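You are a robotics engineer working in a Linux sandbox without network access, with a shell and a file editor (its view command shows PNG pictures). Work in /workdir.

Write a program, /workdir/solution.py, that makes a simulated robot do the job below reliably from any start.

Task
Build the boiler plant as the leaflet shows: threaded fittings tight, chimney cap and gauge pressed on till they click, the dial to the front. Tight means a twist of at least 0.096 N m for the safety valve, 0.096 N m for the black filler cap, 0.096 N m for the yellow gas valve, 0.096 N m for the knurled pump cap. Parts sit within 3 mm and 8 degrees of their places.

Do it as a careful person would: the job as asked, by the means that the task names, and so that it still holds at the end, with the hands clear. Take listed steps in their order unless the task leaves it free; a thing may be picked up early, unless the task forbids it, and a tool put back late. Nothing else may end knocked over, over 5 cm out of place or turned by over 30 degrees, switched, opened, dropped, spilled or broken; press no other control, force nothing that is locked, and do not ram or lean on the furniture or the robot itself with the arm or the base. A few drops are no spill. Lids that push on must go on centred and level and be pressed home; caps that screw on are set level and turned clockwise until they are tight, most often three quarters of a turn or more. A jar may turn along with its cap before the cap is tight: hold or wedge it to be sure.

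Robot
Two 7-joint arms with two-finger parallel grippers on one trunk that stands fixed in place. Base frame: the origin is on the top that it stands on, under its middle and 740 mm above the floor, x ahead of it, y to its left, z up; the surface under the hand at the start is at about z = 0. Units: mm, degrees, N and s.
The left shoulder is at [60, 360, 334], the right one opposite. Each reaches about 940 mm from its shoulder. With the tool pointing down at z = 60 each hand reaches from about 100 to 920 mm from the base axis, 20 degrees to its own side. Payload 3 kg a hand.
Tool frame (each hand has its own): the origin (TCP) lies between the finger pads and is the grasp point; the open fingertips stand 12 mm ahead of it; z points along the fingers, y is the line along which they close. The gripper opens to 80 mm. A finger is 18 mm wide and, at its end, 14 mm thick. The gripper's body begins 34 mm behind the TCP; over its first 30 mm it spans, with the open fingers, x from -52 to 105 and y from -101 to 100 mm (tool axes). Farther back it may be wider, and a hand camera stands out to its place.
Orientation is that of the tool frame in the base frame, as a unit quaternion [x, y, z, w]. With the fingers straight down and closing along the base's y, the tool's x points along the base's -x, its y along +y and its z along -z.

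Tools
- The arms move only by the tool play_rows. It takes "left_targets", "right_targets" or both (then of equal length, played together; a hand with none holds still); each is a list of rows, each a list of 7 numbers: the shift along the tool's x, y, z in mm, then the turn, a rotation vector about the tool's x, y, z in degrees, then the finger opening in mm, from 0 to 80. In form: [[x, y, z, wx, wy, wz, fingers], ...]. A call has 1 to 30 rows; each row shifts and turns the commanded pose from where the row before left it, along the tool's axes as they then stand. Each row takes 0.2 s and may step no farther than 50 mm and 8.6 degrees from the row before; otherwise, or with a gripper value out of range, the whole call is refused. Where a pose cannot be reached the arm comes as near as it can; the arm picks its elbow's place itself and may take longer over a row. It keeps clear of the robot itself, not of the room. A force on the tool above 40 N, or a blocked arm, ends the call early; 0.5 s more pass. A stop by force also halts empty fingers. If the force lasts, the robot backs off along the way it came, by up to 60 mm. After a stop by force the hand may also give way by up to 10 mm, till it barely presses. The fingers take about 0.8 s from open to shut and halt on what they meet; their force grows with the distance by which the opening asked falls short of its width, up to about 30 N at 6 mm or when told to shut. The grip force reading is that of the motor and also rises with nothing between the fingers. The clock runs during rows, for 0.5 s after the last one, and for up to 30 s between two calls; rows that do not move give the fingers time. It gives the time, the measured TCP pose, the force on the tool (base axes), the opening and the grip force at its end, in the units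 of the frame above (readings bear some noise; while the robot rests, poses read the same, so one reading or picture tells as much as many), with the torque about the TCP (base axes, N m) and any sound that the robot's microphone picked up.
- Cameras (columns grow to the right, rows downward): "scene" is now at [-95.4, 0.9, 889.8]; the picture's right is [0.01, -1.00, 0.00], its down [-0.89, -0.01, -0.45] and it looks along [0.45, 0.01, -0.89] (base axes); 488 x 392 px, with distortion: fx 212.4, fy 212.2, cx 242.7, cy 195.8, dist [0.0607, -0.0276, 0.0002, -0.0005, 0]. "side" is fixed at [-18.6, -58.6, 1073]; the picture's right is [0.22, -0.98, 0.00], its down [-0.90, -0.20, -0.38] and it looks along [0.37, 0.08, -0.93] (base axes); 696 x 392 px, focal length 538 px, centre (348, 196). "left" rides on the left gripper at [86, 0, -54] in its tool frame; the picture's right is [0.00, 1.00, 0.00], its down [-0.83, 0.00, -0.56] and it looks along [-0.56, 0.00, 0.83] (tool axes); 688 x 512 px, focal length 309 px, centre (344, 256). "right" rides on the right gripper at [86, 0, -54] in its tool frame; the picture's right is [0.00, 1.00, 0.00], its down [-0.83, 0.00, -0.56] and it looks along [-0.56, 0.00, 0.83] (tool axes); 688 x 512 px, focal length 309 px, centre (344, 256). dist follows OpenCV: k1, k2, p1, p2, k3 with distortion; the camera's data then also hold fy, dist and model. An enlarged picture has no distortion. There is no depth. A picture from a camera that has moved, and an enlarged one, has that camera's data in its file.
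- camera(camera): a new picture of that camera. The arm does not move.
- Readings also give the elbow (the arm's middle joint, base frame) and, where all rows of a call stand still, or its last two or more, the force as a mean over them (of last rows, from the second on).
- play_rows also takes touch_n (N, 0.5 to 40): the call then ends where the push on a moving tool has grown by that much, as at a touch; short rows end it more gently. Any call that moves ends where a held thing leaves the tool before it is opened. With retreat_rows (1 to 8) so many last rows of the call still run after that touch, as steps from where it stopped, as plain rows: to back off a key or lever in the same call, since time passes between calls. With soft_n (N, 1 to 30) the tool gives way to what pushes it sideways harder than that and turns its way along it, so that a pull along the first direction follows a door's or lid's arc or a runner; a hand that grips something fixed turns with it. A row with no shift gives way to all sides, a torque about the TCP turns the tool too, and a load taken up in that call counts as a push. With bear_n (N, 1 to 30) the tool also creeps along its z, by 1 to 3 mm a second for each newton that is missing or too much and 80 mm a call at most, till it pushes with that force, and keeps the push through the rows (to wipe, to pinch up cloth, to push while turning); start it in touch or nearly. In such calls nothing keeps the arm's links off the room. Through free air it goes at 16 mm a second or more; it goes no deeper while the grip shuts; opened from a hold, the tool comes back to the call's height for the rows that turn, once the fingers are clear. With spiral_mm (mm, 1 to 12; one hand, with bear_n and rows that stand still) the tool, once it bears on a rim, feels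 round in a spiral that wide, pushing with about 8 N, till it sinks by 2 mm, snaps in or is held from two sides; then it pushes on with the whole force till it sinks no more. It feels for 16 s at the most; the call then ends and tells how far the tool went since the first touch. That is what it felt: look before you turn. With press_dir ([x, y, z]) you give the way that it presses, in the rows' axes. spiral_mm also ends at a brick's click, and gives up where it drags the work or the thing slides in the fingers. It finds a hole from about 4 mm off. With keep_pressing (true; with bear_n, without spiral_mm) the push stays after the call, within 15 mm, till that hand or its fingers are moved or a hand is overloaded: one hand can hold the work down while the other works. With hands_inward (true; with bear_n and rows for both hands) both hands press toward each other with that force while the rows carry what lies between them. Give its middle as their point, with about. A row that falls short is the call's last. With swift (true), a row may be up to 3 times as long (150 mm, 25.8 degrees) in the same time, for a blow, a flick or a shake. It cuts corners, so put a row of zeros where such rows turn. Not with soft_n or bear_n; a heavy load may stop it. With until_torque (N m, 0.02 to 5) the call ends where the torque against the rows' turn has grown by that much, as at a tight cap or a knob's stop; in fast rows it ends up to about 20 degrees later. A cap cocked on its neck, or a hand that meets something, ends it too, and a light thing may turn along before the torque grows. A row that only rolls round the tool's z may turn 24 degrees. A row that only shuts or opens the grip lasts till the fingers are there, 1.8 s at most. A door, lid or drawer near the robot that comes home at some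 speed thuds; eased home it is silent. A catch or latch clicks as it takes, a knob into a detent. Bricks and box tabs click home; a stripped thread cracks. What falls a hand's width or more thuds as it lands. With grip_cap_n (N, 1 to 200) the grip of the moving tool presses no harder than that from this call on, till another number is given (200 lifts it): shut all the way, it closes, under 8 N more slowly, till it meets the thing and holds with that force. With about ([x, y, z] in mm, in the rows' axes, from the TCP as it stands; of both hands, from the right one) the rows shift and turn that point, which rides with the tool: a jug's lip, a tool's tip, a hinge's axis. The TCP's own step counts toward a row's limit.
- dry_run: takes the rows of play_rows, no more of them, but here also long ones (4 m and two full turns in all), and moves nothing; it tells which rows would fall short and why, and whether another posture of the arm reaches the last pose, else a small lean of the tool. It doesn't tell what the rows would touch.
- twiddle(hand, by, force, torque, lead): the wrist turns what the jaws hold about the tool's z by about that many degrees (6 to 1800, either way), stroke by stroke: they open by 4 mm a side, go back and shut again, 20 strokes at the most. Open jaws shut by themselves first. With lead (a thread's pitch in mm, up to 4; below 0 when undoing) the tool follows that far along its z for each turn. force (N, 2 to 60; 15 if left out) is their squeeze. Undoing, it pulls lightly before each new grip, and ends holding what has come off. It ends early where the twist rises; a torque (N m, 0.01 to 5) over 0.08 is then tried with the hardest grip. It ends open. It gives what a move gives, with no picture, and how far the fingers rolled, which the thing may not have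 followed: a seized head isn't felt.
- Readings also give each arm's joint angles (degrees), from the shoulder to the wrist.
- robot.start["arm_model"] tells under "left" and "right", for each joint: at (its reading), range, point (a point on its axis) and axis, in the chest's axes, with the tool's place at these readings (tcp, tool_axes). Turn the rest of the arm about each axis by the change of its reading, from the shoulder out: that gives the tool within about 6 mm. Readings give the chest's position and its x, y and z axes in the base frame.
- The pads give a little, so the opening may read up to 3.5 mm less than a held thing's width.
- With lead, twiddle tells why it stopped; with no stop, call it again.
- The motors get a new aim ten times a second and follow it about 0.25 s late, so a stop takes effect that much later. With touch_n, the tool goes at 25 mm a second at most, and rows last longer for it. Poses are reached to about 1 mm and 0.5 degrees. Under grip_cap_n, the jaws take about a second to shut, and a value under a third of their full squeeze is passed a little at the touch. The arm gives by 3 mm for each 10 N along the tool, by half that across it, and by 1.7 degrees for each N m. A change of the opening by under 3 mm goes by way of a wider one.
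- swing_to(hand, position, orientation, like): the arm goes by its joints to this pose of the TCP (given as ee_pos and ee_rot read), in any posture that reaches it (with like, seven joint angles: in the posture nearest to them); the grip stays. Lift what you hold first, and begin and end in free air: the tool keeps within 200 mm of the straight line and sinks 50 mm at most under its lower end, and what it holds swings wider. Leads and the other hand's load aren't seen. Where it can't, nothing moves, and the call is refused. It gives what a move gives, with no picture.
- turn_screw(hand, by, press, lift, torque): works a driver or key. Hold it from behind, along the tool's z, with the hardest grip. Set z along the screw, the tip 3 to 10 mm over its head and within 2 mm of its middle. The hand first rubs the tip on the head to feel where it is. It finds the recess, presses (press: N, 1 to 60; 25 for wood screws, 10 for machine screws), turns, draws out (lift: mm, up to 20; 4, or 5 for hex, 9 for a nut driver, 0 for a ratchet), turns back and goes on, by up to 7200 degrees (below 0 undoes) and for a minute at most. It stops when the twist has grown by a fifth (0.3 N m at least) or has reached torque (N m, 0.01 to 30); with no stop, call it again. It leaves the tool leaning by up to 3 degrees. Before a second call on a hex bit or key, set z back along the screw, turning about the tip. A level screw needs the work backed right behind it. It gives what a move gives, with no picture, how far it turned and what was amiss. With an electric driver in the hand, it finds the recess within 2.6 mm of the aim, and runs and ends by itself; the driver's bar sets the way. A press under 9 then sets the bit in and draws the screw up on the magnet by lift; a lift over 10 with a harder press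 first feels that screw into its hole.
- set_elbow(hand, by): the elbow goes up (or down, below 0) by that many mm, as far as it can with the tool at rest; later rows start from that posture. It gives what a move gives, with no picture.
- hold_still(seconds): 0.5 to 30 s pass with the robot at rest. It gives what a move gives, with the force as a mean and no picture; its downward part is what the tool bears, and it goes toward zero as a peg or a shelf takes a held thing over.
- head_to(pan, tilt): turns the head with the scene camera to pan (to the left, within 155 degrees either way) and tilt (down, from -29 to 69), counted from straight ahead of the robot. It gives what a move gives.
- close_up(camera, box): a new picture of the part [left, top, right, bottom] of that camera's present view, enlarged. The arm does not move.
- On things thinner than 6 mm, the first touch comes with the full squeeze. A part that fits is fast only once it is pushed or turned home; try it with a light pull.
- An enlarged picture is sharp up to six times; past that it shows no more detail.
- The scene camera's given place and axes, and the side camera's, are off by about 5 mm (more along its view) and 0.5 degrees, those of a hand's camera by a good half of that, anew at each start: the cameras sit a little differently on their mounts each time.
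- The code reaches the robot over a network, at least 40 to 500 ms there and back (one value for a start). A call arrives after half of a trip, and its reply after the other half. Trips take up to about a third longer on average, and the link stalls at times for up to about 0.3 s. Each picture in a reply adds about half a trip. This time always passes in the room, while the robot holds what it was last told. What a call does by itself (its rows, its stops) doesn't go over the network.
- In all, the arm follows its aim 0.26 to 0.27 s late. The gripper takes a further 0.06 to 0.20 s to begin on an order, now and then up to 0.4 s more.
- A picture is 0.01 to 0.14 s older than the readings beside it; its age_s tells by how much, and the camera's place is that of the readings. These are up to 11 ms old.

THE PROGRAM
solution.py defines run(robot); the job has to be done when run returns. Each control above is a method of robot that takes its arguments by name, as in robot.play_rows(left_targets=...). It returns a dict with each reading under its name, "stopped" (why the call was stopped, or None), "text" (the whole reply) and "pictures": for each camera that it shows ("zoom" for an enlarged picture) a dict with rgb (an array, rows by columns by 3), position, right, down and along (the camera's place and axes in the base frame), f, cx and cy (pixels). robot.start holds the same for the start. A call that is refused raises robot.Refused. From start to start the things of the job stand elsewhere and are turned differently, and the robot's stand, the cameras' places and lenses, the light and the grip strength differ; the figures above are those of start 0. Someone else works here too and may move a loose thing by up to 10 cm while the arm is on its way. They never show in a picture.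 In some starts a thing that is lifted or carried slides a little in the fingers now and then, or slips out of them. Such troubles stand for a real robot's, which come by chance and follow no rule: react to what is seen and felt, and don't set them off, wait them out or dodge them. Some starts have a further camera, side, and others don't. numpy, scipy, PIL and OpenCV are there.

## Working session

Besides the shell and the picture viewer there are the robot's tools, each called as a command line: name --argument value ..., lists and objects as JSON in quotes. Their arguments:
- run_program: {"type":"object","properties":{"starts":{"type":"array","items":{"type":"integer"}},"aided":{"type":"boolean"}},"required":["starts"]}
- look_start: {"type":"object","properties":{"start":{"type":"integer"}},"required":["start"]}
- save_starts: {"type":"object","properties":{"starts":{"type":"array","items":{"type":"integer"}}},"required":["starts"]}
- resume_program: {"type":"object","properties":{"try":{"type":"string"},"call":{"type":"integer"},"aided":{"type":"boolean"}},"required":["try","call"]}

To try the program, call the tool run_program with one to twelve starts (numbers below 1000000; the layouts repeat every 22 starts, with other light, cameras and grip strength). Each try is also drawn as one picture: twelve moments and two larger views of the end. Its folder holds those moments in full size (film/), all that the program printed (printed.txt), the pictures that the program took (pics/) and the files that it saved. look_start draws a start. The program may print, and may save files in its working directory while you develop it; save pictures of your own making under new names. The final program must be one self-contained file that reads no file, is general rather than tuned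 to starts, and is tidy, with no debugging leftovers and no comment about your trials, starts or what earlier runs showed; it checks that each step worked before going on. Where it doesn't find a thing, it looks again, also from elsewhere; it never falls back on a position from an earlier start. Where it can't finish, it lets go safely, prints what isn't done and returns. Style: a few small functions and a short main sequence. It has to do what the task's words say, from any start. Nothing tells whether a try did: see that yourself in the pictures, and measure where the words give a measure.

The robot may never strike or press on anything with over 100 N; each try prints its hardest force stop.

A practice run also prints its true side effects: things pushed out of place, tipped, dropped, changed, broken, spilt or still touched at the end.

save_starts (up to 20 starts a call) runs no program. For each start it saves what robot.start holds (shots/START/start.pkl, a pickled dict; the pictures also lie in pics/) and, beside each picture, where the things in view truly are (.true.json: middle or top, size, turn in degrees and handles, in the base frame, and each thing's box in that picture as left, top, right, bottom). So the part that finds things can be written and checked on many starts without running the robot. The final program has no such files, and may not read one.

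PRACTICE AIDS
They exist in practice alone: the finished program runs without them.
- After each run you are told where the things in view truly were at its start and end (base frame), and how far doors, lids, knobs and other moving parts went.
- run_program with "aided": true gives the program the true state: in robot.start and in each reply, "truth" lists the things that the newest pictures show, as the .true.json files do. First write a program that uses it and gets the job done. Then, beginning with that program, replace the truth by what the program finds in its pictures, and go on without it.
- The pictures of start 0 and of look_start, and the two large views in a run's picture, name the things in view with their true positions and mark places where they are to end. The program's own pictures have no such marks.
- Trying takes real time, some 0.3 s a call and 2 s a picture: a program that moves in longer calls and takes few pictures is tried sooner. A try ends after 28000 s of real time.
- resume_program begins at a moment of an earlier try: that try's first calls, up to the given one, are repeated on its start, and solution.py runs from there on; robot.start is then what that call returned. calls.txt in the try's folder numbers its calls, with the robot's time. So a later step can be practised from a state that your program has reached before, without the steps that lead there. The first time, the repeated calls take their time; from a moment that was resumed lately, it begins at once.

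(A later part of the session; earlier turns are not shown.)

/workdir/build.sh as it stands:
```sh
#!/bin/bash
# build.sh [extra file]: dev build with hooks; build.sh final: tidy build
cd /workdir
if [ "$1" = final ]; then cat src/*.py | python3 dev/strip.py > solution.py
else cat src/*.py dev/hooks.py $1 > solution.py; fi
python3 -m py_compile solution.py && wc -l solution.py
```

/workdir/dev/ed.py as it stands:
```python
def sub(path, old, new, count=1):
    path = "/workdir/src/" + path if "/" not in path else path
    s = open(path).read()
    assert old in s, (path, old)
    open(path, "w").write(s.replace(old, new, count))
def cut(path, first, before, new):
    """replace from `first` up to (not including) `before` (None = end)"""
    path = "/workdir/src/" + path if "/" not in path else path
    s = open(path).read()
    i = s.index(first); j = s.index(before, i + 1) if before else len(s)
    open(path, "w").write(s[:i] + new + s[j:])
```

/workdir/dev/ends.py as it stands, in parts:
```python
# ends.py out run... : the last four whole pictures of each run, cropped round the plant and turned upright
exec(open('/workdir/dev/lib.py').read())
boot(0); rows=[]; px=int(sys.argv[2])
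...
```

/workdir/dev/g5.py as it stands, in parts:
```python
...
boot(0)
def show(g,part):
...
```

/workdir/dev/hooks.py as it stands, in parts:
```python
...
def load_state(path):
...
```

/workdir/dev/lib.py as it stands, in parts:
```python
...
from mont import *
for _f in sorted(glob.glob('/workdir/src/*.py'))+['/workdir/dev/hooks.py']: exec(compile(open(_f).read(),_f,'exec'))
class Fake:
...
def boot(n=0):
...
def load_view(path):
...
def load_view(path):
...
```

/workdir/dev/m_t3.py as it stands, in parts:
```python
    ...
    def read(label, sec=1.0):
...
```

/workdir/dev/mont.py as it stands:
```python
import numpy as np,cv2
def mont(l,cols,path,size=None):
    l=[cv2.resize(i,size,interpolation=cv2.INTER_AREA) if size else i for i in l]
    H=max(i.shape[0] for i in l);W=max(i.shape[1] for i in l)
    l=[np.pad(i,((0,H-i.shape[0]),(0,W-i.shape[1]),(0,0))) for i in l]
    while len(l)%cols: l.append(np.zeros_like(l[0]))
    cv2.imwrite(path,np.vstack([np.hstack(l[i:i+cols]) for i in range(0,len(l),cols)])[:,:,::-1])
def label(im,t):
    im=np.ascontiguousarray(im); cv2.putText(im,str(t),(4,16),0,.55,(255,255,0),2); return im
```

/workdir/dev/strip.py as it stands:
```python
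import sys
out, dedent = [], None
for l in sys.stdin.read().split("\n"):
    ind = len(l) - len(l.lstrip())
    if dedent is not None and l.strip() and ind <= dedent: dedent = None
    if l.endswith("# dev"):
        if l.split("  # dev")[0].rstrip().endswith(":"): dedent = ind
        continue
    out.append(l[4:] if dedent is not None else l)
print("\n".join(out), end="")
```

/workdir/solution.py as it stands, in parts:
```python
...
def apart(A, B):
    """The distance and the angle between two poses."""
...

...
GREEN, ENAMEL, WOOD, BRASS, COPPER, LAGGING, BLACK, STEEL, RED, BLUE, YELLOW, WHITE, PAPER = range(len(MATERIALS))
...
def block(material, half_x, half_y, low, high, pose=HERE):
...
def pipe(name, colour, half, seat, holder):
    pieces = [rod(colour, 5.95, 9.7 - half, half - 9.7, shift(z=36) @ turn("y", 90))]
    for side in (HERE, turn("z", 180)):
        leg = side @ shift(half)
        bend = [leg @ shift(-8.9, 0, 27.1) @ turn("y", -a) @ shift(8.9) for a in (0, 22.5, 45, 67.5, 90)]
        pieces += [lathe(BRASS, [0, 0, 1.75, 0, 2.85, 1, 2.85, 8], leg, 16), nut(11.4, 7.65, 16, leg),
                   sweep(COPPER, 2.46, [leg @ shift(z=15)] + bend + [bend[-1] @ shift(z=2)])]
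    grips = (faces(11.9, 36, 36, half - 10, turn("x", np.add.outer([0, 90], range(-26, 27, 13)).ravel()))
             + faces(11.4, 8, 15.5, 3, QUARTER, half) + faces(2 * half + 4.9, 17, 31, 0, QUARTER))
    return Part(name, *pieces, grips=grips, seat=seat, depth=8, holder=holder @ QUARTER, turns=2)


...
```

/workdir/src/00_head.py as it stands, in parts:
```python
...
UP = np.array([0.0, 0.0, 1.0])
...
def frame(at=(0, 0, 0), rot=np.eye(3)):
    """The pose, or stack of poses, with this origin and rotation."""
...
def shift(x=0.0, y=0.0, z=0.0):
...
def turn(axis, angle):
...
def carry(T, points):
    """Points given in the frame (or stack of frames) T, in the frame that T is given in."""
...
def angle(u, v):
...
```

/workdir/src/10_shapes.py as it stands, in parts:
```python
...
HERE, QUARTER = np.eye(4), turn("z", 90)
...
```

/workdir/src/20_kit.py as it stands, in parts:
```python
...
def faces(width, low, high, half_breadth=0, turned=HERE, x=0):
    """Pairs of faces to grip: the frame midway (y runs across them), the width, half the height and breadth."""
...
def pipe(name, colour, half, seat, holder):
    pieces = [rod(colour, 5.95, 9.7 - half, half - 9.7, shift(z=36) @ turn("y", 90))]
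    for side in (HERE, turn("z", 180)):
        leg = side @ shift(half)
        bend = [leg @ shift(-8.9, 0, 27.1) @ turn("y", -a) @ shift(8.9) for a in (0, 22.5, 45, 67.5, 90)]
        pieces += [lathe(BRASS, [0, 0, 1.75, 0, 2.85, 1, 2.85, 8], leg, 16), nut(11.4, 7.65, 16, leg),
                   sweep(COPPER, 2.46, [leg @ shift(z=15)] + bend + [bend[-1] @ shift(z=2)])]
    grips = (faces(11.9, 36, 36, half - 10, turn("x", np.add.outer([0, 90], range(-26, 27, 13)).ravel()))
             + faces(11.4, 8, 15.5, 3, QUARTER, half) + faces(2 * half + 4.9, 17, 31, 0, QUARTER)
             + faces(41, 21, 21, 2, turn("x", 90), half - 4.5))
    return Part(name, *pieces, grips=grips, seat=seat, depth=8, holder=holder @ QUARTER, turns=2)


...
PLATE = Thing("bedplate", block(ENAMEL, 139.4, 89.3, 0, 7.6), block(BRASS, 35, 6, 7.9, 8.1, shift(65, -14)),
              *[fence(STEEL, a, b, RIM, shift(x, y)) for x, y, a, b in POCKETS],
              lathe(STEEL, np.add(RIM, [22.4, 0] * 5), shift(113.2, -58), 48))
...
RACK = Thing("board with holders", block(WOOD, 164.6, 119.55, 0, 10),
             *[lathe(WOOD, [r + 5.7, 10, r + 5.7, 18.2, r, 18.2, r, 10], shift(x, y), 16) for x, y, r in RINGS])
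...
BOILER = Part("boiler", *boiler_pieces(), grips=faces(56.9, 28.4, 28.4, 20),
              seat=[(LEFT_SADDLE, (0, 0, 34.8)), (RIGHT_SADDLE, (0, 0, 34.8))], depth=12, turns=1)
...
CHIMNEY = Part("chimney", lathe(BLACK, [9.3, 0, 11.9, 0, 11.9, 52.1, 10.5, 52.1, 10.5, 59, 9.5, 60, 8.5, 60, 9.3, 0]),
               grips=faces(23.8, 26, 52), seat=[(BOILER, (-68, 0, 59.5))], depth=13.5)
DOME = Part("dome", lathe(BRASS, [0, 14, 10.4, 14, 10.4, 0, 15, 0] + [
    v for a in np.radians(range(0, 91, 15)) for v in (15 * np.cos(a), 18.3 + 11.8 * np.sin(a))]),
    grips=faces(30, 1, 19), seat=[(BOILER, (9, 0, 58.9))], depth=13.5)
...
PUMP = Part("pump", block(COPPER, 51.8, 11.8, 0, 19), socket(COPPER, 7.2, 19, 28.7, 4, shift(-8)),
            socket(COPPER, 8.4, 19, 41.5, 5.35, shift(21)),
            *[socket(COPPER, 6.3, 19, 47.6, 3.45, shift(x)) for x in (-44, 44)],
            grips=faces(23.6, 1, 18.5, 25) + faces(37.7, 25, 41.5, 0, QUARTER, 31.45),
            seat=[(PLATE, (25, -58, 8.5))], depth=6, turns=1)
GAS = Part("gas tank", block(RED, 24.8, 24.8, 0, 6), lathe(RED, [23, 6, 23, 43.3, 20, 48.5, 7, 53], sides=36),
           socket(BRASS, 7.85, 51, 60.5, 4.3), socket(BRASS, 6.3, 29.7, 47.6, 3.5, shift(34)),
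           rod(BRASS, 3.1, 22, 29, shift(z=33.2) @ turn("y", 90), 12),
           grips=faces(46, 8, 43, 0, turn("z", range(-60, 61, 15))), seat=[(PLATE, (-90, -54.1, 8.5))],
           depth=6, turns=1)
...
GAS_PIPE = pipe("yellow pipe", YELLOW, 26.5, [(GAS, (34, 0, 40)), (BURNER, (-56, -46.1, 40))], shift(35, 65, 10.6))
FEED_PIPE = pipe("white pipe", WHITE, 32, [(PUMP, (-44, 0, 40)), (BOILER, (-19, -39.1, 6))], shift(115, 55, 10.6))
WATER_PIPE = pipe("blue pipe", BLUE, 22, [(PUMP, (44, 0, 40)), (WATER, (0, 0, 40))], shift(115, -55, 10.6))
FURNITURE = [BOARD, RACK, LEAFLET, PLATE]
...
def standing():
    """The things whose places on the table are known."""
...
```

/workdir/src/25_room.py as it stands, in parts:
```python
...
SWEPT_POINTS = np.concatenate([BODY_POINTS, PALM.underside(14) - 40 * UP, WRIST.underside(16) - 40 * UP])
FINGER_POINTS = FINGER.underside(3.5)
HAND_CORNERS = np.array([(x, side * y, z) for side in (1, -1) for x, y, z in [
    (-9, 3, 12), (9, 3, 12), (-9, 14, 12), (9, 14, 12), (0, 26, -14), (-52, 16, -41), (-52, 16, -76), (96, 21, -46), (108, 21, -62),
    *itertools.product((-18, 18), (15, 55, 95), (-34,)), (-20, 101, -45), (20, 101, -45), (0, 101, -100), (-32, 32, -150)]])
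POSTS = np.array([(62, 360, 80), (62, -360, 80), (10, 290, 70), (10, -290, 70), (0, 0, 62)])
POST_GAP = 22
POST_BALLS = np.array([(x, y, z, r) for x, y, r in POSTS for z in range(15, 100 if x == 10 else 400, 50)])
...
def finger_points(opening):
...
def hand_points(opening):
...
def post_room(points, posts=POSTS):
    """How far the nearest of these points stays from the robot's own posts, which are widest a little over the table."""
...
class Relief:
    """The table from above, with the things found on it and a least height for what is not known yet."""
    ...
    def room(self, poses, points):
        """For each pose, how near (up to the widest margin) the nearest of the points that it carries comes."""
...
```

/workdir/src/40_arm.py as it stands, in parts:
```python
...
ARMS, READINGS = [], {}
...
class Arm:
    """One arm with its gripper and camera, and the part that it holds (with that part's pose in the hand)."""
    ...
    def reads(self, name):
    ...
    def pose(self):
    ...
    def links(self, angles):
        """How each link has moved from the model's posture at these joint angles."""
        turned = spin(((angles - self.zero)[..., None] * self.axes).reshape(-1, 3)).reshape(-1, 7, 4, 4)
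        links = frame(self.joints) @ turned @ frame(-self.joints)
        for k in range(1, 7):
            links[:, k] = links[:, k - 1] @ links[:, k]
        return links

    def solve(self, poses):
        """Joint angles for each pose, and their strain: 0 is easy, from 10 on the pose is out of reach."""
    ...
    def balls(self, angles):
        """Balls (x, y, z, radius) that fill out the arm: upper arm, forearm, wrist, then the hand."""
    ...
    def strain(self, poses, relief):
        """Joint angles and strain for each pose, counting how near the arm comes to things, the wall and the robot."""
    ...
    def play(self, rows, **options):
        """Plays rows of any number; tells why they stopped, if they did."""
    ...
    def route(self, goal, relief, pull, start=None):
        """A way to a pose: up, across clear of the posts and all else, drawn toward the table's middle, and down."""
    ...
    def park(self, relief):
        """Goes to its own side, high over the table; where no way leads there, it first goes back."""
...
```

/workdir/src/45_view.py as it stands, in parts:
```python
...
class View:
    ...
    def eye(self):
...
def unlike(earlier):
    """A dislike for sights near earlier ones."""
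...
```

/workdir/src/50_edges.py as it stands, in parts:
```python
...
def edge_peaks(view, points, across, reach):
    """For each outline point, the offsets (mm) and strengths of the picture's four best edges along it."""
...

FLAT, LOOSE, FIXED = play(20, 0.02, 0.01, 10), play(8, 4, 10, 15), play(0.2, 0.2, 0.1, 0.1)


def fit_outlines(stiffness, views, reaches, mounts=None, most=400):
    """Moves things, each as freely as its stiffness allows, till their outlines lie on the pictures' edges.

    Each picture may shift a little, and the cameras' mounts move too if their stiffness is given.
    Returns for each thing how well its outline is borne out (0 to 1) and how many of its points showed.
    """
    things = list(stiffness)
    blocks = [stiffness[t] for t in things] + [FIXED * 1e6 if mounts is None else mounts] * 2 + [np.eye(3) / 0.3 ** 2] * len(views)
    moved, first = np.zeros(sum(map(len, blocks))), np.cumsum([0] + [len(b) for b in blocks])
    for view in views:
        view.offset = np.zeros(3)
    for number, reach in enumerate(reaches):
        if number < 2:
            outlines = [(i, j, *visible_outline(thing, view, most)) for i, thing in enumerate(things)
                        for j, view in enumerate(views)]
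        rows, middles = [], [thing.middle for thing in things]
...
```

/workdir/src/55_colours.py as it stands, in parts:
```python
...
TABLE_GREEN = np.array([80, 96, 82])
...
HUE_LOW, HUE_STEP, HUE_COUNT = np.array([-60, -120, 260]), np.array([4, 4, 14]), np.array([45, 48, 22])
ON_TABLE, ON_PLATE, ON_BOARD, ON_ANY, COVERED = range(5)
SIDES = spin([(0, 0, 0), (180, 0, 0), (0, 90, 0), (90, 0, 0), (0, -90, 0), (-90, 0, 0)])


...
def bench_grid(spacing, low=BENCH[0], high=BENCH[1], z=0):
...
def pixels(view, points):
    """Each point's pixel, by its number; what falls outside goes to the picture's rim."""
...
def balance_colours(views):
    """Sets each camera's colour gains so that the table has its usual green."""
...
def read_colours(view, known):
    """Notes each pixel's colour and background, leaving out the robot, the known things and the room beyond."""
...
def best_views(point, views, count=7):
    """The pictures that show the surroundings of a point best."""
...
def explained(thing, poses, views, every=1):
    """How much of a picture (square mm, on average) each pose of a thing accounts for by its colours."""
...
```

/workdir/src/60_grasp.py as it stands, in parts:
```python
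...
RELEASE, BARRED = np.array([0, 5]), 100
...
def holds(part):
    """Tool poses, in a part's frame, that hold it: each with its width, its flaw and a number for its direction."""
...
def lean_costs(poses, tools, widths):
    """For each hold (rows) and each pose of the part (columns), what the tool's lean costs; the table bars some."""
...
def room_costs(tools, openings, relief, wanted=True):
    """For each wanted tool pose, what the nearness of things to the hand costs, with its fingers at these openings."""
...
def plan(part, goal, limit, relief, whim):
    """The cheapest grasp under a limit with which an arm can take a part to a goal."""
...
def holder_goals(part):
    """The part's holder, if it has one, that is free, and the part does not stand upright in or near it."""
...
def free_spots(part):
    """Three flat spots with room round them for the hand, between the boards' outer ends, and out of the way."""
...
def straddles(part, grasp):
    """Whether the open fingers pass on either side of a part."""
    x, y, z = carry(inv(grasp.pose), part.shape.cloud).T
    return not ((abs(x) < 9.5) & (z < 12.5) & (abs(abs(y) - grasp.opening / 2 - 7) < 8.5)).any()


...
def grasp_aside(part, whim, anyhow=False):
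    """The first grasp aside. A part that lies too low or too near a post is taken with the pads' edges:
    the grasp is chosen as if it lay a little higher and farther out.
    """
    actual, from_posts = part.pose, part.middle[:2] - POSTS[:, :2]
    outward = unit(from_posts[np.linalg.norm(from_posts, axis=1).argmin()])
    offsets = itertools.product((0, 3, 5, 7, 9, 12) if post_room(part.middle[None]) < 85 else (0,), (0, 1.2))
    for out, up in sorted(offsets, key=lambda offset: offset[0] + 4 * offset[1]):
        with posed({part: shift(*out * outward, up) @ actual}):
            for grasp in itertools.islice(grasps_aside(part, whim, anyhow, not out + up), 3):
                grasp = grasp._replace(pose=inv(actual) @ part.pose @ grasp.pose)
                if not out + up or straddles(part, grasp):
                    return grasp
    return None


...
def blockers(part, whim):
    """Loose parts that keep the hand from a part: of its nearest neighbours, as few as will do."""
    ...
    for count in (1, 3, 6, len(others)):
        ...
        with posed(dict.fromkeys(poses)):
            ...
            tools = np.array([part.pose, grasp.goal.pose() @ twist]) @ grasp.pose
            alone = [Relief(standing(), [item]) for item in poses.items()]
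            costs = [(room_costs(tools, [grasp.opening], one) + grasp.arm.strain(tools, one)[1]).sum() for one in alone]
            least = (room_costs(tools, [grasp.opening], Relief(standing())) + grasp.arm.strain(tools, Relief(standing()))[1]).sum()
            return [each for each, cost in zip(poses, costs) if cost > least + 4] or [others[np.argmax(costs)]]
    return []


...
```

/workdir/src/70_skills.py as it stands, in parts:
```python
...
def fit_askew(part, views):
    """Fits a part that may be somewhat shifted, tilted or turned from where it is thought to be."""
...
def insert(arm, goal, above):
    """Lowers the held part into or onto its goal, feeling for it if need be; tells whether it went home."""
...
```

```bash
cd /workdir; export OMP_NUM_THREADS=1 OPENBLAS_NUM_THREADS=1; cat > tmp/p1.py <<'EOF'
exec(open('/workdir/dev/g5.py').read().split("if __name__")[0])
part=WATER_PIPE; load_state('runs/034_start32/states/1362.pkl')
relief=Relief([part])
widths,flaws,kinds,tools=holds(part)
print((widths==41).sum())
for up in (0,1.2):
    poses=shift(z=up)@part.pose@part.twins
    lean=lean_costs(poses,tools,widths); k,t=np.nonzero(lean<BARRED); T=poses[t]@tools[k]
    sel=[i for i in range(len(T)) if widths[k[i]]==41 and T[i,0,0]>0.3 and T[i,2,0]<=0]
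    print(up,len(sel))
    for i in sel:
        pr=post_room(carry(T[i],hand_points(48)))-POST_GAP
        if pr>-25: print(up,'lean %.0f'%angle(T[i,:3,2],-UP),T[i,:3,3].round(1),tools[k[i]][:3,3].round(1),'flaw %.1f post %.1f'%(flaws[k[i]],pr),'room',relief.room(T[i:i+1],finger_points(48)),relief.room(T[i:i+1],SWEPT_POINTS),ARMS[0].strain(T[i:i+1],relief)[1])
EOF
python3 tmp/p1.py
```

```text
2988
0 0
1.2 25
1.2 lean 30 [ 178.6 -343.9   18. ] [16.1 10.8 21. ] flaw 12.3 post -16.2 room [1.83] [-9.45] [0.19]
1.2 lean 30 [ 179.6 -343.1   17.3] [14.9 10.1 21. ] flaw 12.4 post -15.2 room [1.13] [-10.15] [0.19]
1.2 lean 35 [ 179.3 -343.2   17.9] [15.2 10.7 21. ] flaw 12.0 post -10.7 room [1.57] [-18.77] [0.27]
1.2 lean 5 [ 204.4 -321.1   16. ] [18.3 -8.6 21. ] flaw 9.0 post -8.0 room [-5.67] [20.] [8.59]
1.2 lean 5 [ 205.5 -320.2   15.8] [19.7 -8.5 21. ] flaw 9.1 post -6.8 room [-5.79] [20.] [8.21]
1.2 lean 5 [ 206.6 -319.3   15.7] [21.1 -8.4 21. ] flaw 9.2 post -5.5 room [-5.9] [20.] [7.83]
1.2 lean 5 [ 207.6 -318.3   15.6] [22.5 -8.2 21. ] flaw 9.4 post -4.3 room [-6.02] [20.] [7.44]
1.2 lean 5 [ 208.7 -317.4   15.5] [23.9 -8.1 21. ] flaw 9.8 post -3.1 room [-6.14] [20.] [7.06]
1.2 lean 5 [ 209.7 -316.5   15.4] [25.3 -8.  21. ] flaw 11.4 post -1.8 room [-6.26] [20.] [6.67]
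1.2 lean 10 [ 204.  -321.6   16.1] [17.6 -8.8 21. ] flaw 8.6 post -4.7 room [-6.17] [20.] [3.77]
1.2 lean 10 [ 205.  -320.6   15.9] [19.  -8.5 21. ] flaw 8.7 post -3.5 room [-6.41] [20.] [3.36]
1.2 lean 10 [ 206.1 -319.7   15.6] [20.4 -8.3 21. ] flaw 8.9 post -2.3 room [-6.65] [20.] [2.95]
1.2 lean 15 [ 203.5 -321.9   16.4] [17.  -9.1 21. ] flaw 8.4 post -1.1 room [-6.29] [16.52] [0.04]
1.2 lean 30 [ 204.8 -320.7   18.2] [ 18.9 -10.8  21. ] flaw 12.3 post 14.9 room [-5.42] [-1.08] [0.21]
1.2 lean 30 [ 205.8 -319.9   17.5] [ 20.1 -10.1  21. ] flaw 12.4 post 15.9 room [-6.12] [-1.78] [0.21]
1.2 lean 35 [ 205.5 -320.1   18. ] [ 19.8 -10.7  21. ] flaw 12.0 post 20.8 room [-5.68] [-10.4] [0.29]
```

```bash
cd /workdir; cat > dev/m_t6.py <<'EOF'


def run(robot):
    READINGS.update(robot.start)
    ARMS[:] = [Arm(robot, "left"), Arm(robot, "right")]
    arm = ARMS[0]; relief = Relief(floor=60)
    arm.opening = 20.0
    ARMS[1].park(relief)
    out = np.array([0.98, 0.2, 0])
    for head in (41, 11, -19, 60):
      for lean in (0, 12, 25):
        R = turn("z", head) @ turn("y", lean) @ turn("x", 180)
        T0 = shift(225, -310, 17) @ R
        path = arm.route(shift(z=30) @ T0, relief, 70)
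        lo, hi = 0, 60
        def ok(d):
            rows = arm.rows([*path[::-(len(path) // 26 + 1)][::-1], T0, frame(-d * out) @ T0], short=False)
            return robot.dry_run(left_targets=rows)["text"]
        first = ok(0)
        if "short" in first:
            print(head, lean, "no", first[first.index("("):][:200]); continue
        for _ in range(6):
            mid = (lo + hi) / 2
            r = ok(mid)
            if "short" in r: hi, why = mid, r
            else: lo = mid
        T = frame(-lo * out) @ T0
        pts = hand_points(20); room = post_room(carry(T, pts)[:, None])
        print(head, lean, T[:3, 0].round(2), "tcp", T[:3, 3].round(1), "room %.1f" % room.min(), pts[room.argmin()].round(), why[why.index("("):][:110])
EOF
./build.sh dev/m_t6.py
```

```text
2158 solution.py
```

run_program --starts '[10]'

```text
start 10: the program ran to its end; ended at 26 s after 86 calls; force stops 0; side effects: none; picture: runs/037_start10/film.png
truly, at the start (base frame, mm): boiler bedplate middle [380.0, 50.0, 7.0], turned -90.0 degrees; ceramic burner middle [328.0, 381.0, 34.0], turned -78.0 degrees; boiler saddle middle [201.0, 404.0, 33.0], turned 41.0 degrees; boiler saddle middle [203.0, 319.0, 31.0], turned -105.0 degrees; copper boiler middle [479.0, 372.0, 47.0], turned -78.0 degrees; steam dome middle [347.0, -413.0, 15.0], turned -23.0 degrees; black chimney middle [311.0, 218.0, 40.0], turned 59.0 degrees; red gas tank middle [150.0, 88.0, 31.0], turned 177.0 degrees; blue water tank middle [209.0, 167.0, 24.0], turned -146.0 degrees; hand pump middle [405.0, 402.0, 34.0], turned -78.0 degrees; wing valve middle [231.0, -5.0, 10.0], turned -52.0 degrees; pump ram middle [418.0, -415.0, 24.0], turned -19.0 degrees; yellow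 gas pipe middle [444.0, -206.0, 31.0], turned 98.0 degrees; white feed pipe middle [181.0, -262.0, 21.0], turned -86.0 degrees; blue water pipe middle [192.0, -333.0, 7.0], turned -138.0 degrees; safety valve middle [363.0, 70.0, 30.0], turned 137.0 degrees
truly, at the end (base frame, mm): boiler bedplate middle [380.0, 50.0, 7.0], turned -90.0 degrees; ceramic burner middle [328.0, 381.0, 34.0], turned -78.0 degrees; boiler saddle middle [201.0, 404.0, 33.0], turned 41.0 degrees; boiler saddle middle [203.0, 319.0, 31.0], turned -105.0 degrees; copper boiler middle [479.0, 372.0, 47.0], turned -78.0 degrees; steam dome middle [347.0, -413.0, 15.0], turned -23.0 degrees; black chimney middle [311.0, 218.0, 40.0], turned 59.0 degrees; red gas tank middle [150.0, 88.0, 31.0], turned 177.0 degrees; blue water tank middle [209.0, 167.0, 24.0], turned -146.0 degrees; hand pump middle [405.0, 402.0, 34.0], turned -78.0 degrees; wing valve middle [231.0, -5.0, 10.0], turned -52.0 degrees; pump ram middle [418.0, -415.0, 24.0], turned -19.0 degrees; yellow gas pipe middle [444.0, -206.0, 31.0], turned 98.0 degrees; white feed pipe middle [181.0, -262.0, 21.0], turned -86.0 degrees; blue water pipe middle [192.0, -333.0, 7.0], turned -138.0 degrees; safety valve middle [363.0, 70.0, 30.0], turned 137.0 degrees
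41 0 [0.75 0.66 0.  ] tcp [ 207.5 -313.6   17. ] room 16.1 [-53. -17. -41.] (row 16: the arm would meet the robot's body; short by 3.0 mm and 0.0 degrees; no clear posture reaches the la
41 12 [ 0.74  0.64 -0.21] tcp [ 199.3 -315.2   17. ] room 17.1 [-53. -17. -41.] (row 16: the arm would meet the robot's body; short by 3.0 mm and 0.0 degrees; no clear posture reaches the la
41 25 [ 0.68  0.59 -0.42] tcp [ 186.4 -317.9   17. ] room 16.3 [-53. -17. -41.] (row 16: the arm would meet the robot's body; short by 4.0 mm and 0.0 degrees; no clear posture reaches the la
11 0 [0.98 0.19 0.  ] tcp [ 206.6 -313.8   17. ] room 16.3 [-53.  17. -41.] (row 18: the arm would meet the robot's body; short by 4.0 mm and 0.0 degrees; no clear posture reaches the la
11 12 [ 0.96  0.19 -0.21] tcp [ 196.5 -315.8   17. ] room 16.4 [-53.  17. -41.] (row 18: the arm would meet the robot's body; short by 4.0 mm and 0.0 degrees; no clear posture reaches the la
11 25 [ 0.89  0.17 -0.42] tcp [ 182.7 -318.6   17. ] room 15.5 [-53.  17. -41.] (row 18: the arm would meet the robot's body; short by 4.0 mm and 0.0 degrees; no clear posture reaches the la
-19 0 [ 0.95 -0.33  0.  ] tcp [ 214.  -312.2   17. ] room 26.0 [-27.  62. -88.] (row 20: the arm would meet the robot's body; short by 3.0 mm and 0.0 degrees; no clear posture reaches the la
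-19 12 [ 0.92 -0.32 -0.21] tcp [ 197.4 -315.6   17. ] room 17.7 [-53.  17. -41.] (row 20: the arm would meet the robot's body; short by 4.0 mm and 0.0 degrees; no clear posture reaches the la
-19 25 [ 0.86 -0.3  -0.42] tcp [ 187.3 -317.7   17. ] room 17.5 [-53.  17. -41.] (row 20: the arm would meet the robot's body; short by 4.0 mm and 0.0 degrees; no clear posture reaches the la
60 0 [0.5  0.87 0.  ] tcp [ 216.7 -311.7   17. ] room 9.4 [ -32.  -90. -146.] (row 15: the arm would meet the robot's body; short by 4.0 mm and 0.0 degrees; no clear posture reaches the la
60 12 [ 0.49  0.85 -0.21] tcp [ 204.8 -314.1   17. ] room 18.6 [ -20. -102.  -40.] (row 27: the arm would meet the robot's body; short by 4.0 mm and 0.0 degrees; no clear posture reaches the la
60 25 [ 0.45  0.78 -0.42] tcp [ 192.8 -316.6   17. ] room 19.5 [-18. -90. -34.] (row 27: the arm would meet the robot's body; short by 4.0 mm and 0.0 degrees; no clear posture reaches the la
```

```bash
cd /workdir; export OMP_NUM_THREADS=1 OPENBLAS_NUM_THREADS=1; python3 - <<'EOF'
import sys; sys.path.insert(0,'dev')
from ed import *
sub('20_kit.py','''faces(2 * half + 4.9, 17, 31, 0, QUARTER)
             + faces(41, 21, 21, 2, turn("x", 90), half - 4.5))''','''faces(2 * half + 4.9, 17, 31, 0, QUARTER))''')
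sub('25_room.py','POST_GAP = 22','POST_GAP = 18.5')
sub('60_grasp.py','(abs(x) < 9.5) & (z < 12.5) & (abs(abs(y) - grasp.opening / 2 - 7) < 8.5)','(abs(x) < 9) & (z < 12) & (abs(abs(y) - grasp.opening / 2 - 7) < 7.5)')
sub('60_grasp.py','(0, 3, 5, 7, 9, 12)','(0, 2, 3.5, 5, 7, 9)')
EOF
cat > tmp/p1.py <<'EOF'
exec(open('/workdir/dev/g5.py').read().split("if __name__")[0])
for path in ('runs/034_start32/states/1362.pkl',):
  for dx,dz in ((0,0),(1.4,0),(-1,0),(0,-.5),(0,.7),(-2,0)):
    part=WATER_PIPE; load_state(path); t=time.process_time()
    if 'data' in path: FEED_PIPE.pose=None
    part.pose=shift(dx,0,dz)@part.pose
    g=grasp_aside(part,0)
    print(dx,dz,show(g,part),g and g.pose[:3,3].round(1),g and (part.pose@g.pose)[:3,3].round(1),'%.1f'%(time.process_time()-t))
EOF
python3 tmp/p1.py
```

```text
0 0 table 15.8 l w12/28 lean25/25 [-9.  11.2 35. ] [ 188.2 -316.8   16.9] 5.3
1.4 0 table 15.7 l w12/28 lean25/25 [-9.  11.2 35. ] [ 189.6 -316.8   16.9] 1.8
-1 0 NONE None None 8.8
0 -0.5 NONE None None 2.0
0 0.7 table 15.8 l w12/28 lean25/25 [-9.  11.2 35. ] [ 188.2 -316.8   17.6] 1.4
-2 0 NONE None None 5.6
```

```bash
cd /workdir; export OMP_NUM_THREADS=1 OPENBLAS_NUM_THREADS=1; python3 - <<'EOF'
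import sys; sys.path.insert(0,'dev')
from ed import *
sub('60_grasp.py','(abs(x) < 9) & (z < 12)','(abs(x) < 8) & (z < 12)')
sub('60_grasp.py','(0, 1.2))','(0, 1.2, 2.2))')
EOF
python3 tmp/p1.py; (python3 dev/g1.py 0 1 2 3 4 5 6 7 8 9 > tmp/rehA.txt 2>&1 &) ; (python3 dev/g1.py 10 11 12 13 14 15 16 17 18 19 > tmp/rehB.txt 2>&1 &); for f in src/*.py; do awk -v f=$f 'length>120 && !/# dev$/ {print f":"NR": "length": "$0}' $f; done
```

```text
0 0 table 15.8 l w12/28 lean25/25 [-9.  11.2 35. ] [ 188.2 -316.8   16.9] 5.1
1.4 0 table 15.7 l w12/28 lean25/25 [-9.  11.2 35. ] [ 189.6 -316.8   16.9] 1.7
-1 0 table 15.7 l w12/28 lean25/25 [-10.3  11.2  34.2] [ 188.7 -316.5   16.9] 1.5
0 -0.5 table 15.8 l w12/28 lean25/25 [-9.  12.2 34.9] [ 188.2 -316.8   17.4] 2.2
0 0.7 table 15.8 l w12/28 lean25/25 [-9.  11.2 35. ] [ 188.2 -316.8   17.6] 2.1
-2 0 table 13.9 l w12/28 lean25/25 [-11.6  12.2  33.4] [ 189.1 -316.1   17.9] 5.0
src/20_kit.py:40: 121:     return [(shift(x, 0, (low + high) / 2) @ T, width, (high - low) / 2, half_breadth) for T in turned.reshape(-1, 4, 4)]
src/20_kit.py:53: 126:                 grips=faces(19.7, 1, 33, 16, QUARTER) + faces(59.5, 1, 33, 9), seat=[(PLATE, (x, 45, 7.6))], depth=6, turns=2)
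src/20_kit.py:113: 131:               grips=faces(13.8, 27, 37) + faces(18.4, 7.5, 16.5), seat=[(BOILER, (-28, 0, 59))], depth=7, thread=3, finish="screw",
src/20_kit.py:128: 123:                    grips=faces(30.6, 9, 14) + faces(26.8, 0.5, 9), seat=[(CHIMNEY, (0, 0, 51.9))], depth=8, finish="click")
src/20_kit.py:141: 134: WING = Part("wing valve", stud(STEEL, 3.55, 7.4), rod(STEEL, 6.1, 7.4, 19, bevel=1.05), grips=faces(12.2, 8.5, 18) + faces(7.1, 1, 7),
src/25_room.py:6: 122: PALM = Shape(block(WHITE, 18, 96, -44, -34), block(WHITE, 20, 102, -101, -40), block(BLACK, 17, 17, -77, -41, shift(-36)))
src/25_room.py:17: 132:     (-9, 3, 12), (9, 3, 12), (-9, 14, 12), (9, 14, 12), (0, 26, -14), (-52, 16, -41), (-52, 16, -76), (96, 21, -46), (108, 21, -62),
src/25_room.py:18: 124:     *itertools.product((-18, 18), (15, 55, 95), (-34,)), (-20, 101, -45), (20, 101, -45), (0, 101, -100), (-32, 32, -150)]])
src/25_room.py:40: 121:     """How far the nearest of these points stays from the robot's own posts, which are widest a little over the table."""
src/40_arm.py:85: 122:         easy = np.column_stack([-self.sign * bearing, np.tile([5, 0, 120, 0, 60], (len(poses), 1)), roll.clip(-200, 110)])
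src/40_arm.py:109: 124:         chain = np.array([[2, 2, 0, 0], [0, 4, 0, 0], [0, 0, 4, 0], [0, 0, 3, 1], [0, 0, 2, 2], [0, 0, 1, 3], [0, 0, 0, 4]])
src/45_view.py:89: 124:     """One more enlarged picture of a point, with a free sight and from another side than these; none if it can't be had."""
src/45_view.py:97: 129:         return 12 * blocked + unlike([eye - point for eye in earlier])(sights, eyes) + np.linalg.norm(eyes - point, axis=1) / 100
src/50_edges.py:83: 131:     blocks = [stiffness[t] for t in things] + [FIXED * 1e6 if mounts is None else mounts] * 2 + [np.eye(3) / 0.3 ** 2] * len(views)
src/50_edges.py:100: 122:             rows.append((rates, *edge_peaks(view, points, across, reach), weights, np.tile([i, every], (len(points), 1))))
src/55_colours.py:65: 125:         rgb = np.concatenate([v.rgb.reshape(-1, 3)[pixels(v, bench_grid(15))] for v in views if v.arm is arm]).reshape(-1, 3)
src/55_colours.py:67: 124:         arm.gains = TABLE_GREEN / np.median(rgb[(green > 1.02 * red) & (green > 1.05 * blue) & (green < 1.4 * red)], axis=0)
src/55_colours.py:110: 121:     ground = cv2.warpPerspective(plan, lens @ (inv(view.pose) @ shift(*corner, 6))[:3, [0, 1, 3]], view.rgb.shape[1::-1],
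src/55_colours.py:113: 136:     view.colours = (ground.astype(np.int32) * HUE_COUNT.prod() + np.ravel_multi_index(bins, HUE_COUNT, "clip")).astype(np.int32).ravel()
src/55_colours.py:120: 122:     worth = [np.mean(v.colours[pixels(v, around)] < COVERED * HUE_COUNT.prod()) ** 2 * v.f / np.linalg.norm(point - v.eye)
src/60_grasp.py:134: 122:     return next(filter(None, (plan(part, goal, limit + whim, relief, whim) for goal in goals for limit in (7, 30))), None)
src/60_grasp.py:169: 127:     if part.holder is None or apart(frame(part.pose[:3, 3]), frame((RACK.pose @ part.holder)[:3, 3]))[0] < 6 * part.pose[2, 2]:
src/60_grasp.py:184: 122:     cost += BARRED * ((abs(under) > 0.6).any(1) | (spots[:, 2] > 11)) + np.maximum(170 - post_room(spots[:, None]), 0) / 5
src/60_grasp.py:282: 131:             least = (room_costs(tools, [grasp.opening], Relief(standing())) + grasp.arm.strain(tools, Relief(standing()))[1]).sum()
src/70_skills.py:71: 125:         if not views or fit_askew(part, views) < 0.3 or explained(part, part.pose[None], views)[0] < -0.03 * part.shape.area:
src/70_skills.py:184: 128:         fits.append((fit_outlines({part: in_hand}, views, reaches, most=200)[part][0] - 0.004 * (down + abs(swing)), part.pose))
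src/70_skills.py:258: 128:     """Turns a part on its thread, stroke by stroke, till three of the last five meet more than the twist asked for early on."""
```

```bash
cd /workdir; sleep 3; cp -r src bak/src_0930; python3 - <<'EOF'
import sys; sys.path.insert(0,'dev')
from ed import *
sub('20_kit.py','''    return [(shift(x, 0, (low + high) / 2) @ T, width, (high - low) / 2, half_breadth) for T in turned.reshape(-1, 4, 4)]''',
'''    frames = shift(x, 0, (low + high) / 2) @ turned.reshape(-1, 4, 4)
    return [(midway, width, (high - low) / 2, half_breadth) for midway in frames]''')
sub('20_kit.py',''' + faces(59.5, 1, 33, 9), seat=[(PLATE, (x, 45, 7.6))], depth=6, turns=2)''',''' + faces(59.5, 1, 33, 9),
                seat=[(PLATE, (x, 45, 7.6))], depth=6, turns=2)''')
sub('20_kit.py''',''' seat=[(BOILER, (-28, 0, 59))], depth=7, thread=3, finish="screw",
              holder=''',''' seat=[(BOILER, (-28, 0, 59))],
              depth=7, thread=3, finish="screw", holder=''')
sub('20_kit.py',''' seat=[(CHIMNEY, (0, 0, 51.9))], depth=8, finish="click")''',''' seat=[(CHIMNEY, (0, 0, 51.9))],
                   depth=8, finish="click")''')
sub('20_kit.py','''bevel=1.05), grips=faces(12.2, 8.5, 18) + faces(7.1, 1, 7),
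            seat=[(PUMP, (-8, 0, 20.7))], depth=8, holder''','''bevel=1.05),
            grips=faces(12.2, 8.5, 18) + faces(7.1, 1, 7), seat=[(PUMP, (-8, 0, 20.7))], depth=8,
            holder''')
sub('25_room.py','''-101, -40), block(BLACK, 17, 17''','''-101, -40),
             block(BLACK, 17, 17''')
cut('25_room.py','HAND_CORNERS =','POSTS =','''HAND_CORNERS = np.array([(x, side * y, z) for side in (1, -1) for x, y, z in [
    *itertools.product((-9, 9), (3, 14), (12,)), (0, 26, -14), *itertools.product((-18, 18), (15, 55, 95), (-34,)),
    (-52, 16, -41), (-52, 16, -76), (96, 21, -46), (108, 21, -62), (-20, 101, -45), (20, 101, -45), (0, 101, -100),
    (-32, 32, -150)]])
''')
sub('25_room.py','''"""How far the nearest of these points stays from the robot's own posts, which are widest a little over the table."""''','''"""How far the nearest of these points stays from the robot's posts, which are widest a little over the table."""''')
sub('40_arm.py','''        easy = np.column_stack([-self.sign * bearing, np.tile([5, 0, 120, 0, 60], (len(poses), 1)), roll.clip(-200, 110)])''',
'''        easy = np.c_[-self.sign * bearing, np.tile([5, 0, 120, 0, 60], (len(poses), 1)), roll.clip(-200, 110)]''')
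sub('40_arm.py','''        chain = np.array([[2, 2, 0, 0], [0, 4, 0, 0], [0, 0, 4, 0], [0, 0, 3, 1], [0, 0, 2, 2], [0, 0, 1, 3], [0, 0, 0, 4]])''',
'''        chain = np.array([[2, 2, 0, 0], [0, 4, 0, 0], *([0, 0, 4 - k, k] for k in range(5))])''')
sub('45_view.py','''"""One more enlarged picture of a point, with a free sight and from another side than these; none if it can't be had."""''','''"""One more enlarged picture of a point, with a free sight and from another side than these, if it can be had."""''')
sub('45_view.py','''        return 12 * blocked + unlike([eye - point for eye in earlier])(sights, eyes) + np.linalg.norm(eyes - point, axis=1) / 100''',
'''        alike = unlike([eye - point for eye in earlier])(sights, eyes)
        return 12 * blocked + alike + np.linalg.norm(eyes - point, axis=1) / 100''')
sub('50_edges.py','''    things = list(stiffness)
    blocks = [stiffness[t] for t in things] + [FIXED * 1e6 if mounts is None else mounts] * 2 + [np.eye(3) / 0.3 ** 2] * len(views)''',
'''    things = list(stiffness)
    blocks = [*stiffness.values(), mounts, mounts] + [np.eye(3) / 0.3 ** 2] * len(views)''')
sub('50_edges.py','mounts=None, most=400','mounts=FIXED, most=400')
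sub('50_edges.py','play(0.2, 0.2, 0.1, 0.1)','play(2e-4, 2e-4, 1e-4, 1e-4)')
sub('50_edges.py','''            rows.append((rates, *edge_peaks(view, points, across, reach), weights, np.tile([i, every], (len(points), 1))))''',
'''            owner = np.tile([i, every], (len(points), 1))
            rows.append((rates, *edge_peaks(view, points, across, reach), weights, owner))''')
sub('55_colours.py','''        rgb = np.concatenate([v.rgb.reshape(-1, 3)[pixels(v, bench_grid(15))] for v in views if v.arm is arm]).reshape(-1, 3)
        red, green, blue = rgb.T.astype(float)
        arm.gains = TABLE_GREEN / np.median(rgb[(green > 1.02 * red) & (green > 1.05 * blue) & (green < 1.4 * red)], axis=0)''',
'''        rgb = np.concatenate([v.rgb.reshape(-1, 3)[pixels(v, bench_grid(15)).ravel()] for v in views if v.arm is arm])
        red, green, blue = rgb.T.astype(float)
        greenish = (green > 1.02 * red) & (green > 1.05 * blue) & (green < 1.4 * red)
        arm.gains = TABLE_GREEN / np.median(rgb[greenish], axis=0)''')
sub('55_colours.py','''[:3, [0, 1, 3]], view.rgb.shape[1::-1],
                                 flags=''','''[:3, [0, 1, 3]],
                                 view.rgb.shape[1::-1], flags=''')
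sub('55_colours.py','''    view.colours = (ground.astype(np.int32) * HUE_COUNT.prod() + np.ravel_multi_index(bins, HUE_COUNT, "clip")).astype(np.int32).ravel()''',
'''    view.colours = np.ravel_multi_index([ground, *bins], [COVERED + 1, *HUE_COUNT], "clip").astype(np.int32).ravel()''')
sub('55_colours.py','''    worth = [np.mean(v.colours[pixels(v, around)] < COVERED * HUE_COUNT.prod()) ** 2 * v.f / np.linalg.norm(point - v.eye)
             for v in views]''','''    worth = [np.mean(v.colours[pixels(v, around)] < UNSEEN) ** 2 * v.f / np.linalg.norm(point - v.eye) for v in views]''')
sub('55_colours.py','COVERED * HUE_COUNT.prod()','UNSEEN',9)
sub('55_colours.py','''COVERED = range(5)
''','''COVERED = range(5)
UNSEEN = COVERED * HUE_COUNT.prod()
''')
sub('60_grasp.py','''    return next(filter(None, (plan(part, goal, limit + whim, relief, whim) for goal in goals for limit in (7, 30))), None)''',
'''    plans = (plan(part, goal, limit + whim, relief, whim) for goal in goals for limit in (7, 30))
    return next(filter(None, plans), None)''')
sub('60_grasp.py','''    if part.holder is None or apart(frame(part.pose[:3, 3]), frame((RACK.pose @ part.holder)[:3, 3]))[0] < 6 * part.pose[2, 2]:''',
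'''    if part.holder is None or apart(part.pose, RACK.pose @ part.holder)[0] < 6 * part.pose[2, 2]:''')
sub('60_grasp.py','''    cost += BARRED * ((abs(under) > 0.6).any(1) | (spots[:, 2] > 11)) + np.maximum(170 - post_room(spots[:, None]), 0) / 5''',
'''    cost += np.maximum(170 - post_room(spots[:, None]), 0) / 5
    cost += BARRED * ((abs(under) > 0.6).any(1) | (spots[:, 2] > 11))''')
sub('60_grasp.py','''            alone = [Relief(standing(), [item]) for item in poses.items()]
            costs = [(room_costs(tools, [grasp.opening], one) + grasp.arm.strain(tools, one)[1]).sum() for one in alone]
            least = (room_costs(tools, [grasp.opening], Relief(standing())) + grasp.arm.strain(tools, Relief(standing()))[1]).sum()
''','''            alone = [Relief(standing())] + [Relief(standing(), [item]) for item in poses.items()]
            least, *costs = [sum(room_costs(tools, [grasp.opening], one) + grasp.arm.strain(tools, one)[1])
                             for one in alone]
''')
sub('70_skills.py','''        if not views or fit_askew(part, views) < 0.3 or explained(part, part.pose[None], views)[0] < -0.03 * part.shape.area:
''','''        outlined = views and fit_askew(part, views) > 0.3
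        if not outlined or explained(part, part.pose[None], views)[0] < -0.03 * part.shape.area:
''')
sub('70_skills.py','''        fits.append((fit_outlines({part: in_hand}, views, reaches, most=200)[part][0] - 0.004 * (down + abs(swing)), part.pose))''',
'''        support, _ = fit_outlines({part: in_hand}, views, reaches, most=200)[part]
        fits.append((support - 0.004 * (down + abs(swing)), part.pose))''')
sub('70_skills.py','''"""Turns a part on its thread, stroke by stroke, till three of the last five meet more than the twist asked for early on."""''','''"""Turns a part on its thread till three of the last five strokes meet more than the twist asked for early on."""''')
EOF
for f in src/*.py; do awk -v f=$f 'length>120 && !/# dev$/ {print f":"NR": "length": "$0}' $f; done; grep -n "FIXED\|COVERED" src/*.py | cut -c1-170; ./build.sh final; python3 -m pyflakes solution.py 2>&1 | head; grep -n "note\|dev\|trust" solution.py
```

```text
src/50_edges.py:73:FLAT, LOOSE, FIXED = play(20, 0.02, 0.01, 10), play(8, 4, 10, 15), play(2e-4, 2e-4, 1e-4, 1e-4)
src/50_edges.py:76:def fit_outlines(stiffness, views, reaches, mounts=FIXED, most=400):
src/55_colours.py:28:ON_TABLE, ON_PLATE, ON_BOARD, ON_ANY, COVERED = range(5)
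src/55_colours.py:29:UNSEEN = COVERED * HUE_COUNT.prod()
src/55_colours.py:113:                                 view.rgb.shape[1::-1], flags=cv2.INTER_NEAREST, borderValue=COVERED)
src/55_colours.py:114:    ground[[0, -1]] = ground[:, [0, -1]] = COVERED
src/55_colours.py:115:    view.colours = np.ravel_multi_index([ground, *bins], [COVERED + 1, *HUE_COUNT], "clip").astype(np.int32).ravel()
1980 solution.py
python3.13: No module named pyflakes
911:    """The parameter step that moves the outline points onto edges, trusting ever nearer ones."""
923:    """The stiffness of a pose that is trusted to so many mm and degrees along and about these axes."""
```

```bash
cd /workdir; export OMP_NUM_THREADS=1 OPENBLAS_NUM_THREADS=1; cat > tmp/reg.py <<'EOF'
import sys
src=sys.argv[1]
exec(open('/workdir/dev/lib.py').read().replace("/workdir/src/*.py",src+"/*.py"))
boot(0); QUIET=True
load_state('data/state10.pkl')
vs=[load_view(p) for p in sorted(glob.glob('runs/036_start10/views/*.pkl'))[:8]]
balance_colours(vs); print([a.gains for a in ARMS])
for v in vs: read_colours(v,FURNITURE)
print([int(v.colours.astype('i8').sum()) for v in vs], vs[0].colours.dtype)
print(fit_outlines({PLATE:FLAT},vs,(6,3,1.5)).values(),PLATE.pose[:3,3])
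print(len(best_views(PLATE.middle,vs)), ARMS[0].balls(ARMS[0].reads('joint angles')).sum(), ARMS[0].solve(ARMS[0].home[None])[0], HAND_CORNERS.shape, abs(HAND_CORNERS).sum(), holds(GAS)[1].sum())
print([p.name for p in blockers(WATER_PIPE,0)], holder_goals(FEED_PIPE)!=[], holder_goals(GAS_PIPE)!=[], list(free_spots(DOME)))
EOF
python3 tmp/reg.py /workdir/bak/src_0930; python3 tmp/reg.py /workdir/src; cat tmp/rehA.txt tmp/rehB.txt
```

```text
[array([0.92, 0.91, 0.96]), array([0.92, 0.94, 0.99])]
[42469201353, 49946412803, 46281698292, 37914768577, 41944492312, 42742411623, 40702321229, 42389451035] int32
dict_values([(np.float64(0.527939134801392), np.float64(6118.0))]) [380.45  49.54   0.  ]
6 18047.198474882207 [[-35.37 -31.07  -0.   144.98   0.    66.1   -0.38]] (38, 3) 4308 71025.3857935682
['white pipe'] True True [array([ 365.  , -176.92,   10.  ], dtype=float32), array([ 470.  , -326.92,   10.  ], dtype=float32), array([230.  , -71.92,   0.  ], dtype=float32)]
[array([0.92, 0.91, 0.96]), array([0.92, 0.94, 0.99])]
[42469201353, 49946412803, 46281698292, 37914768577, 41944492312, 42742411623, 40702321229, 42389451035] int32
dict_values([(np.float64(0.527939134801392), np.float64(6118.0))]) [380.45  49.54   0.  ]
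6 18047.198474882207 [[-35.37 -31.07  -0.   144.98   0.    66.1   -0.38]] (38, 3) 4308 71025.3857935682
['white pipe'] True True [array([ 365.  , -176.92,   10.  ], dtype=float32), array([ 470.  , -326.92,   10.  ], dtype=float32), array([230.  , -71.92,   0.  ], dtype=float32)]
```

```bash
cd /workdir
sleep 500; cat tmp/rehA.txt tmp/rehB.txt
```

```text
0 moves 23 cpu 78 gas_valve>H:5l yellow_pipe>T:22r white_pipe>H:5l left_saddle:12l (fil 105/7) (saf 108/9) chimney_cap:12l wing_valve:13l pump_cap:11l (pum 24/17) (gas 108/6) blue_pipe:14l
1 moves 25 cpu 68 dome>T:5l wing_valve>H:12l gas_valve>T:5l white_pipe>H:15l filler_cap>T:12l filler_cap:14l (fil 105/7) (saf 108/9) dome:13r gauge:18r chimney_cap:14l wing_valve:13l pump_cap:11l (pum 21/17) (gas 108/5)
2 moves 23 cpu 77 gas_valve>H:6l yellow_pipe>H:3r white_pipe>H:4l left_saddle:12r right_saddle:14l boiler:15l filler_cap:11l (fil 102/7) (saf 108/9) chimney_cap:14l wing_valve:11r pump_cap:10l (pum 21/17) (gas 54/8)
3 moves 22 cpu 80 filler_cap:10l (fil 105/7) (saf 108/9) chimney_cap:14r wing_valve>T:18r wing_valve>T:20l wing_valve:11r pump_cap:11r (pum 21/17) (gas 108/5)
4 moves 24 cpu 72 safety_valve>H:4l gas_valve>H:5l (fil 105/7) (saf 108/9) dome>T:17l chimney_cap:12l pump>T:11r wing_valve:11r pump_cap:11l (pum 21/17) (gas 108/6)
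5 moves 25 cpu 64 left_saddle>T:13r safety_valve>H:7r yellow_pipe>H:3l left_saddle:17r (fil 102/7) (saf 105/9) chimney_cap>T:17l chimney_cap>T:11l chimney_cap:15l pump:11l gas_tank:19l wing_valve:11r pump_cap:11l (pum 21/17) (gas 108/5)
6 moves 26 cpu 74 yellow_pipe>T:15r white_pipe>T:11r blue_pipe>T:15l burner:12r filler_cap>T:7l filler_cap:14l (fil 102/7) (saf 108/9) chimney_cap:11l wing_valve:11l pump_cap:11l (pum 18/17) (gas 78/6) white_pipe>T:20l blue_pipe>H:21l
10 moves 23 cpu 83 safety_valve>H:4l left_saddle:10l right_saddle:12r (fil 105/7) (saf 108/9) chimney_cap:11l wing_valve:11l pump_cap:10l (pum 18/17) (gas 78/6) white_pipe:13l blue_pipe>T:17l blue_pipe>H:20l
11 moves 23 cpu 67 gas_valve>H:5l pump_ram>H:4r burner:10l filler_cap>T:18r filler_cap:16r (fil 102/7) (saf 108/9) chimney_cap:12l wing_valve:11l pump_cap:11l (pum 21/17) (gas 108/6) blue_pipe:15r
12 moves 27 cpu 76 gas_valve>H:5l white_pipe>T:3r (fil 105/7) (saf 108/9) NOGRASP-chimney_cap pump>T:19l chimney_cap>T:13l chimney_cap:25r wing_valve:11r pump_cap:11l (pum 18/16) (gas 72/6) pump_ram:14r yellow_pipe>H:15r blue_pipe>T:12r blue_pipe>H:19l
13 moves 23 cpu 73 gas_valve>H:6l blue_pipe>H:3r left_saddle:10l (fil 105/7) (saf 108/9) chimney_cap:11l wing_valve:13l pump_cap:10l (pum 18/17) (gas 72/6) white_pipe>T:24l
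14 moves 22 cpu 75 yellow_pipe>H:6l white_pipe>H:5l (fil 102/7) (saf 108/9) chimney_cap:10l gas_tank:11r wing_valve:11l pump_cap:11l (pum 18/17) (gas 78/6)
15 moves 28 cpu 82 wing_valve>T:21r yellow_pipe>T:20r white_pipe>H:7l blue_pipe>T:3r (fil 105/7) NOGRASP-safety_valve gauge>T:7l safety_valve:11l (saf 108/9) chimney_cap:14l wing_valve>T:12r wing_valve>T:20l wing_valve:11r pump_cap:11r (pum 21/17) (gas 108/5) yellow_pipe>T:24r
16 moves 22 cpu 70 right_saddle>T:19r white_pipe>H:6l left_saddle:11l burner:15l (fil 105/7) (saf 108/9) chimney_cap:10l wing_valve:11l pump_cap:10l (pum 18/17) (gas 72/6) pump_ram:10l
```

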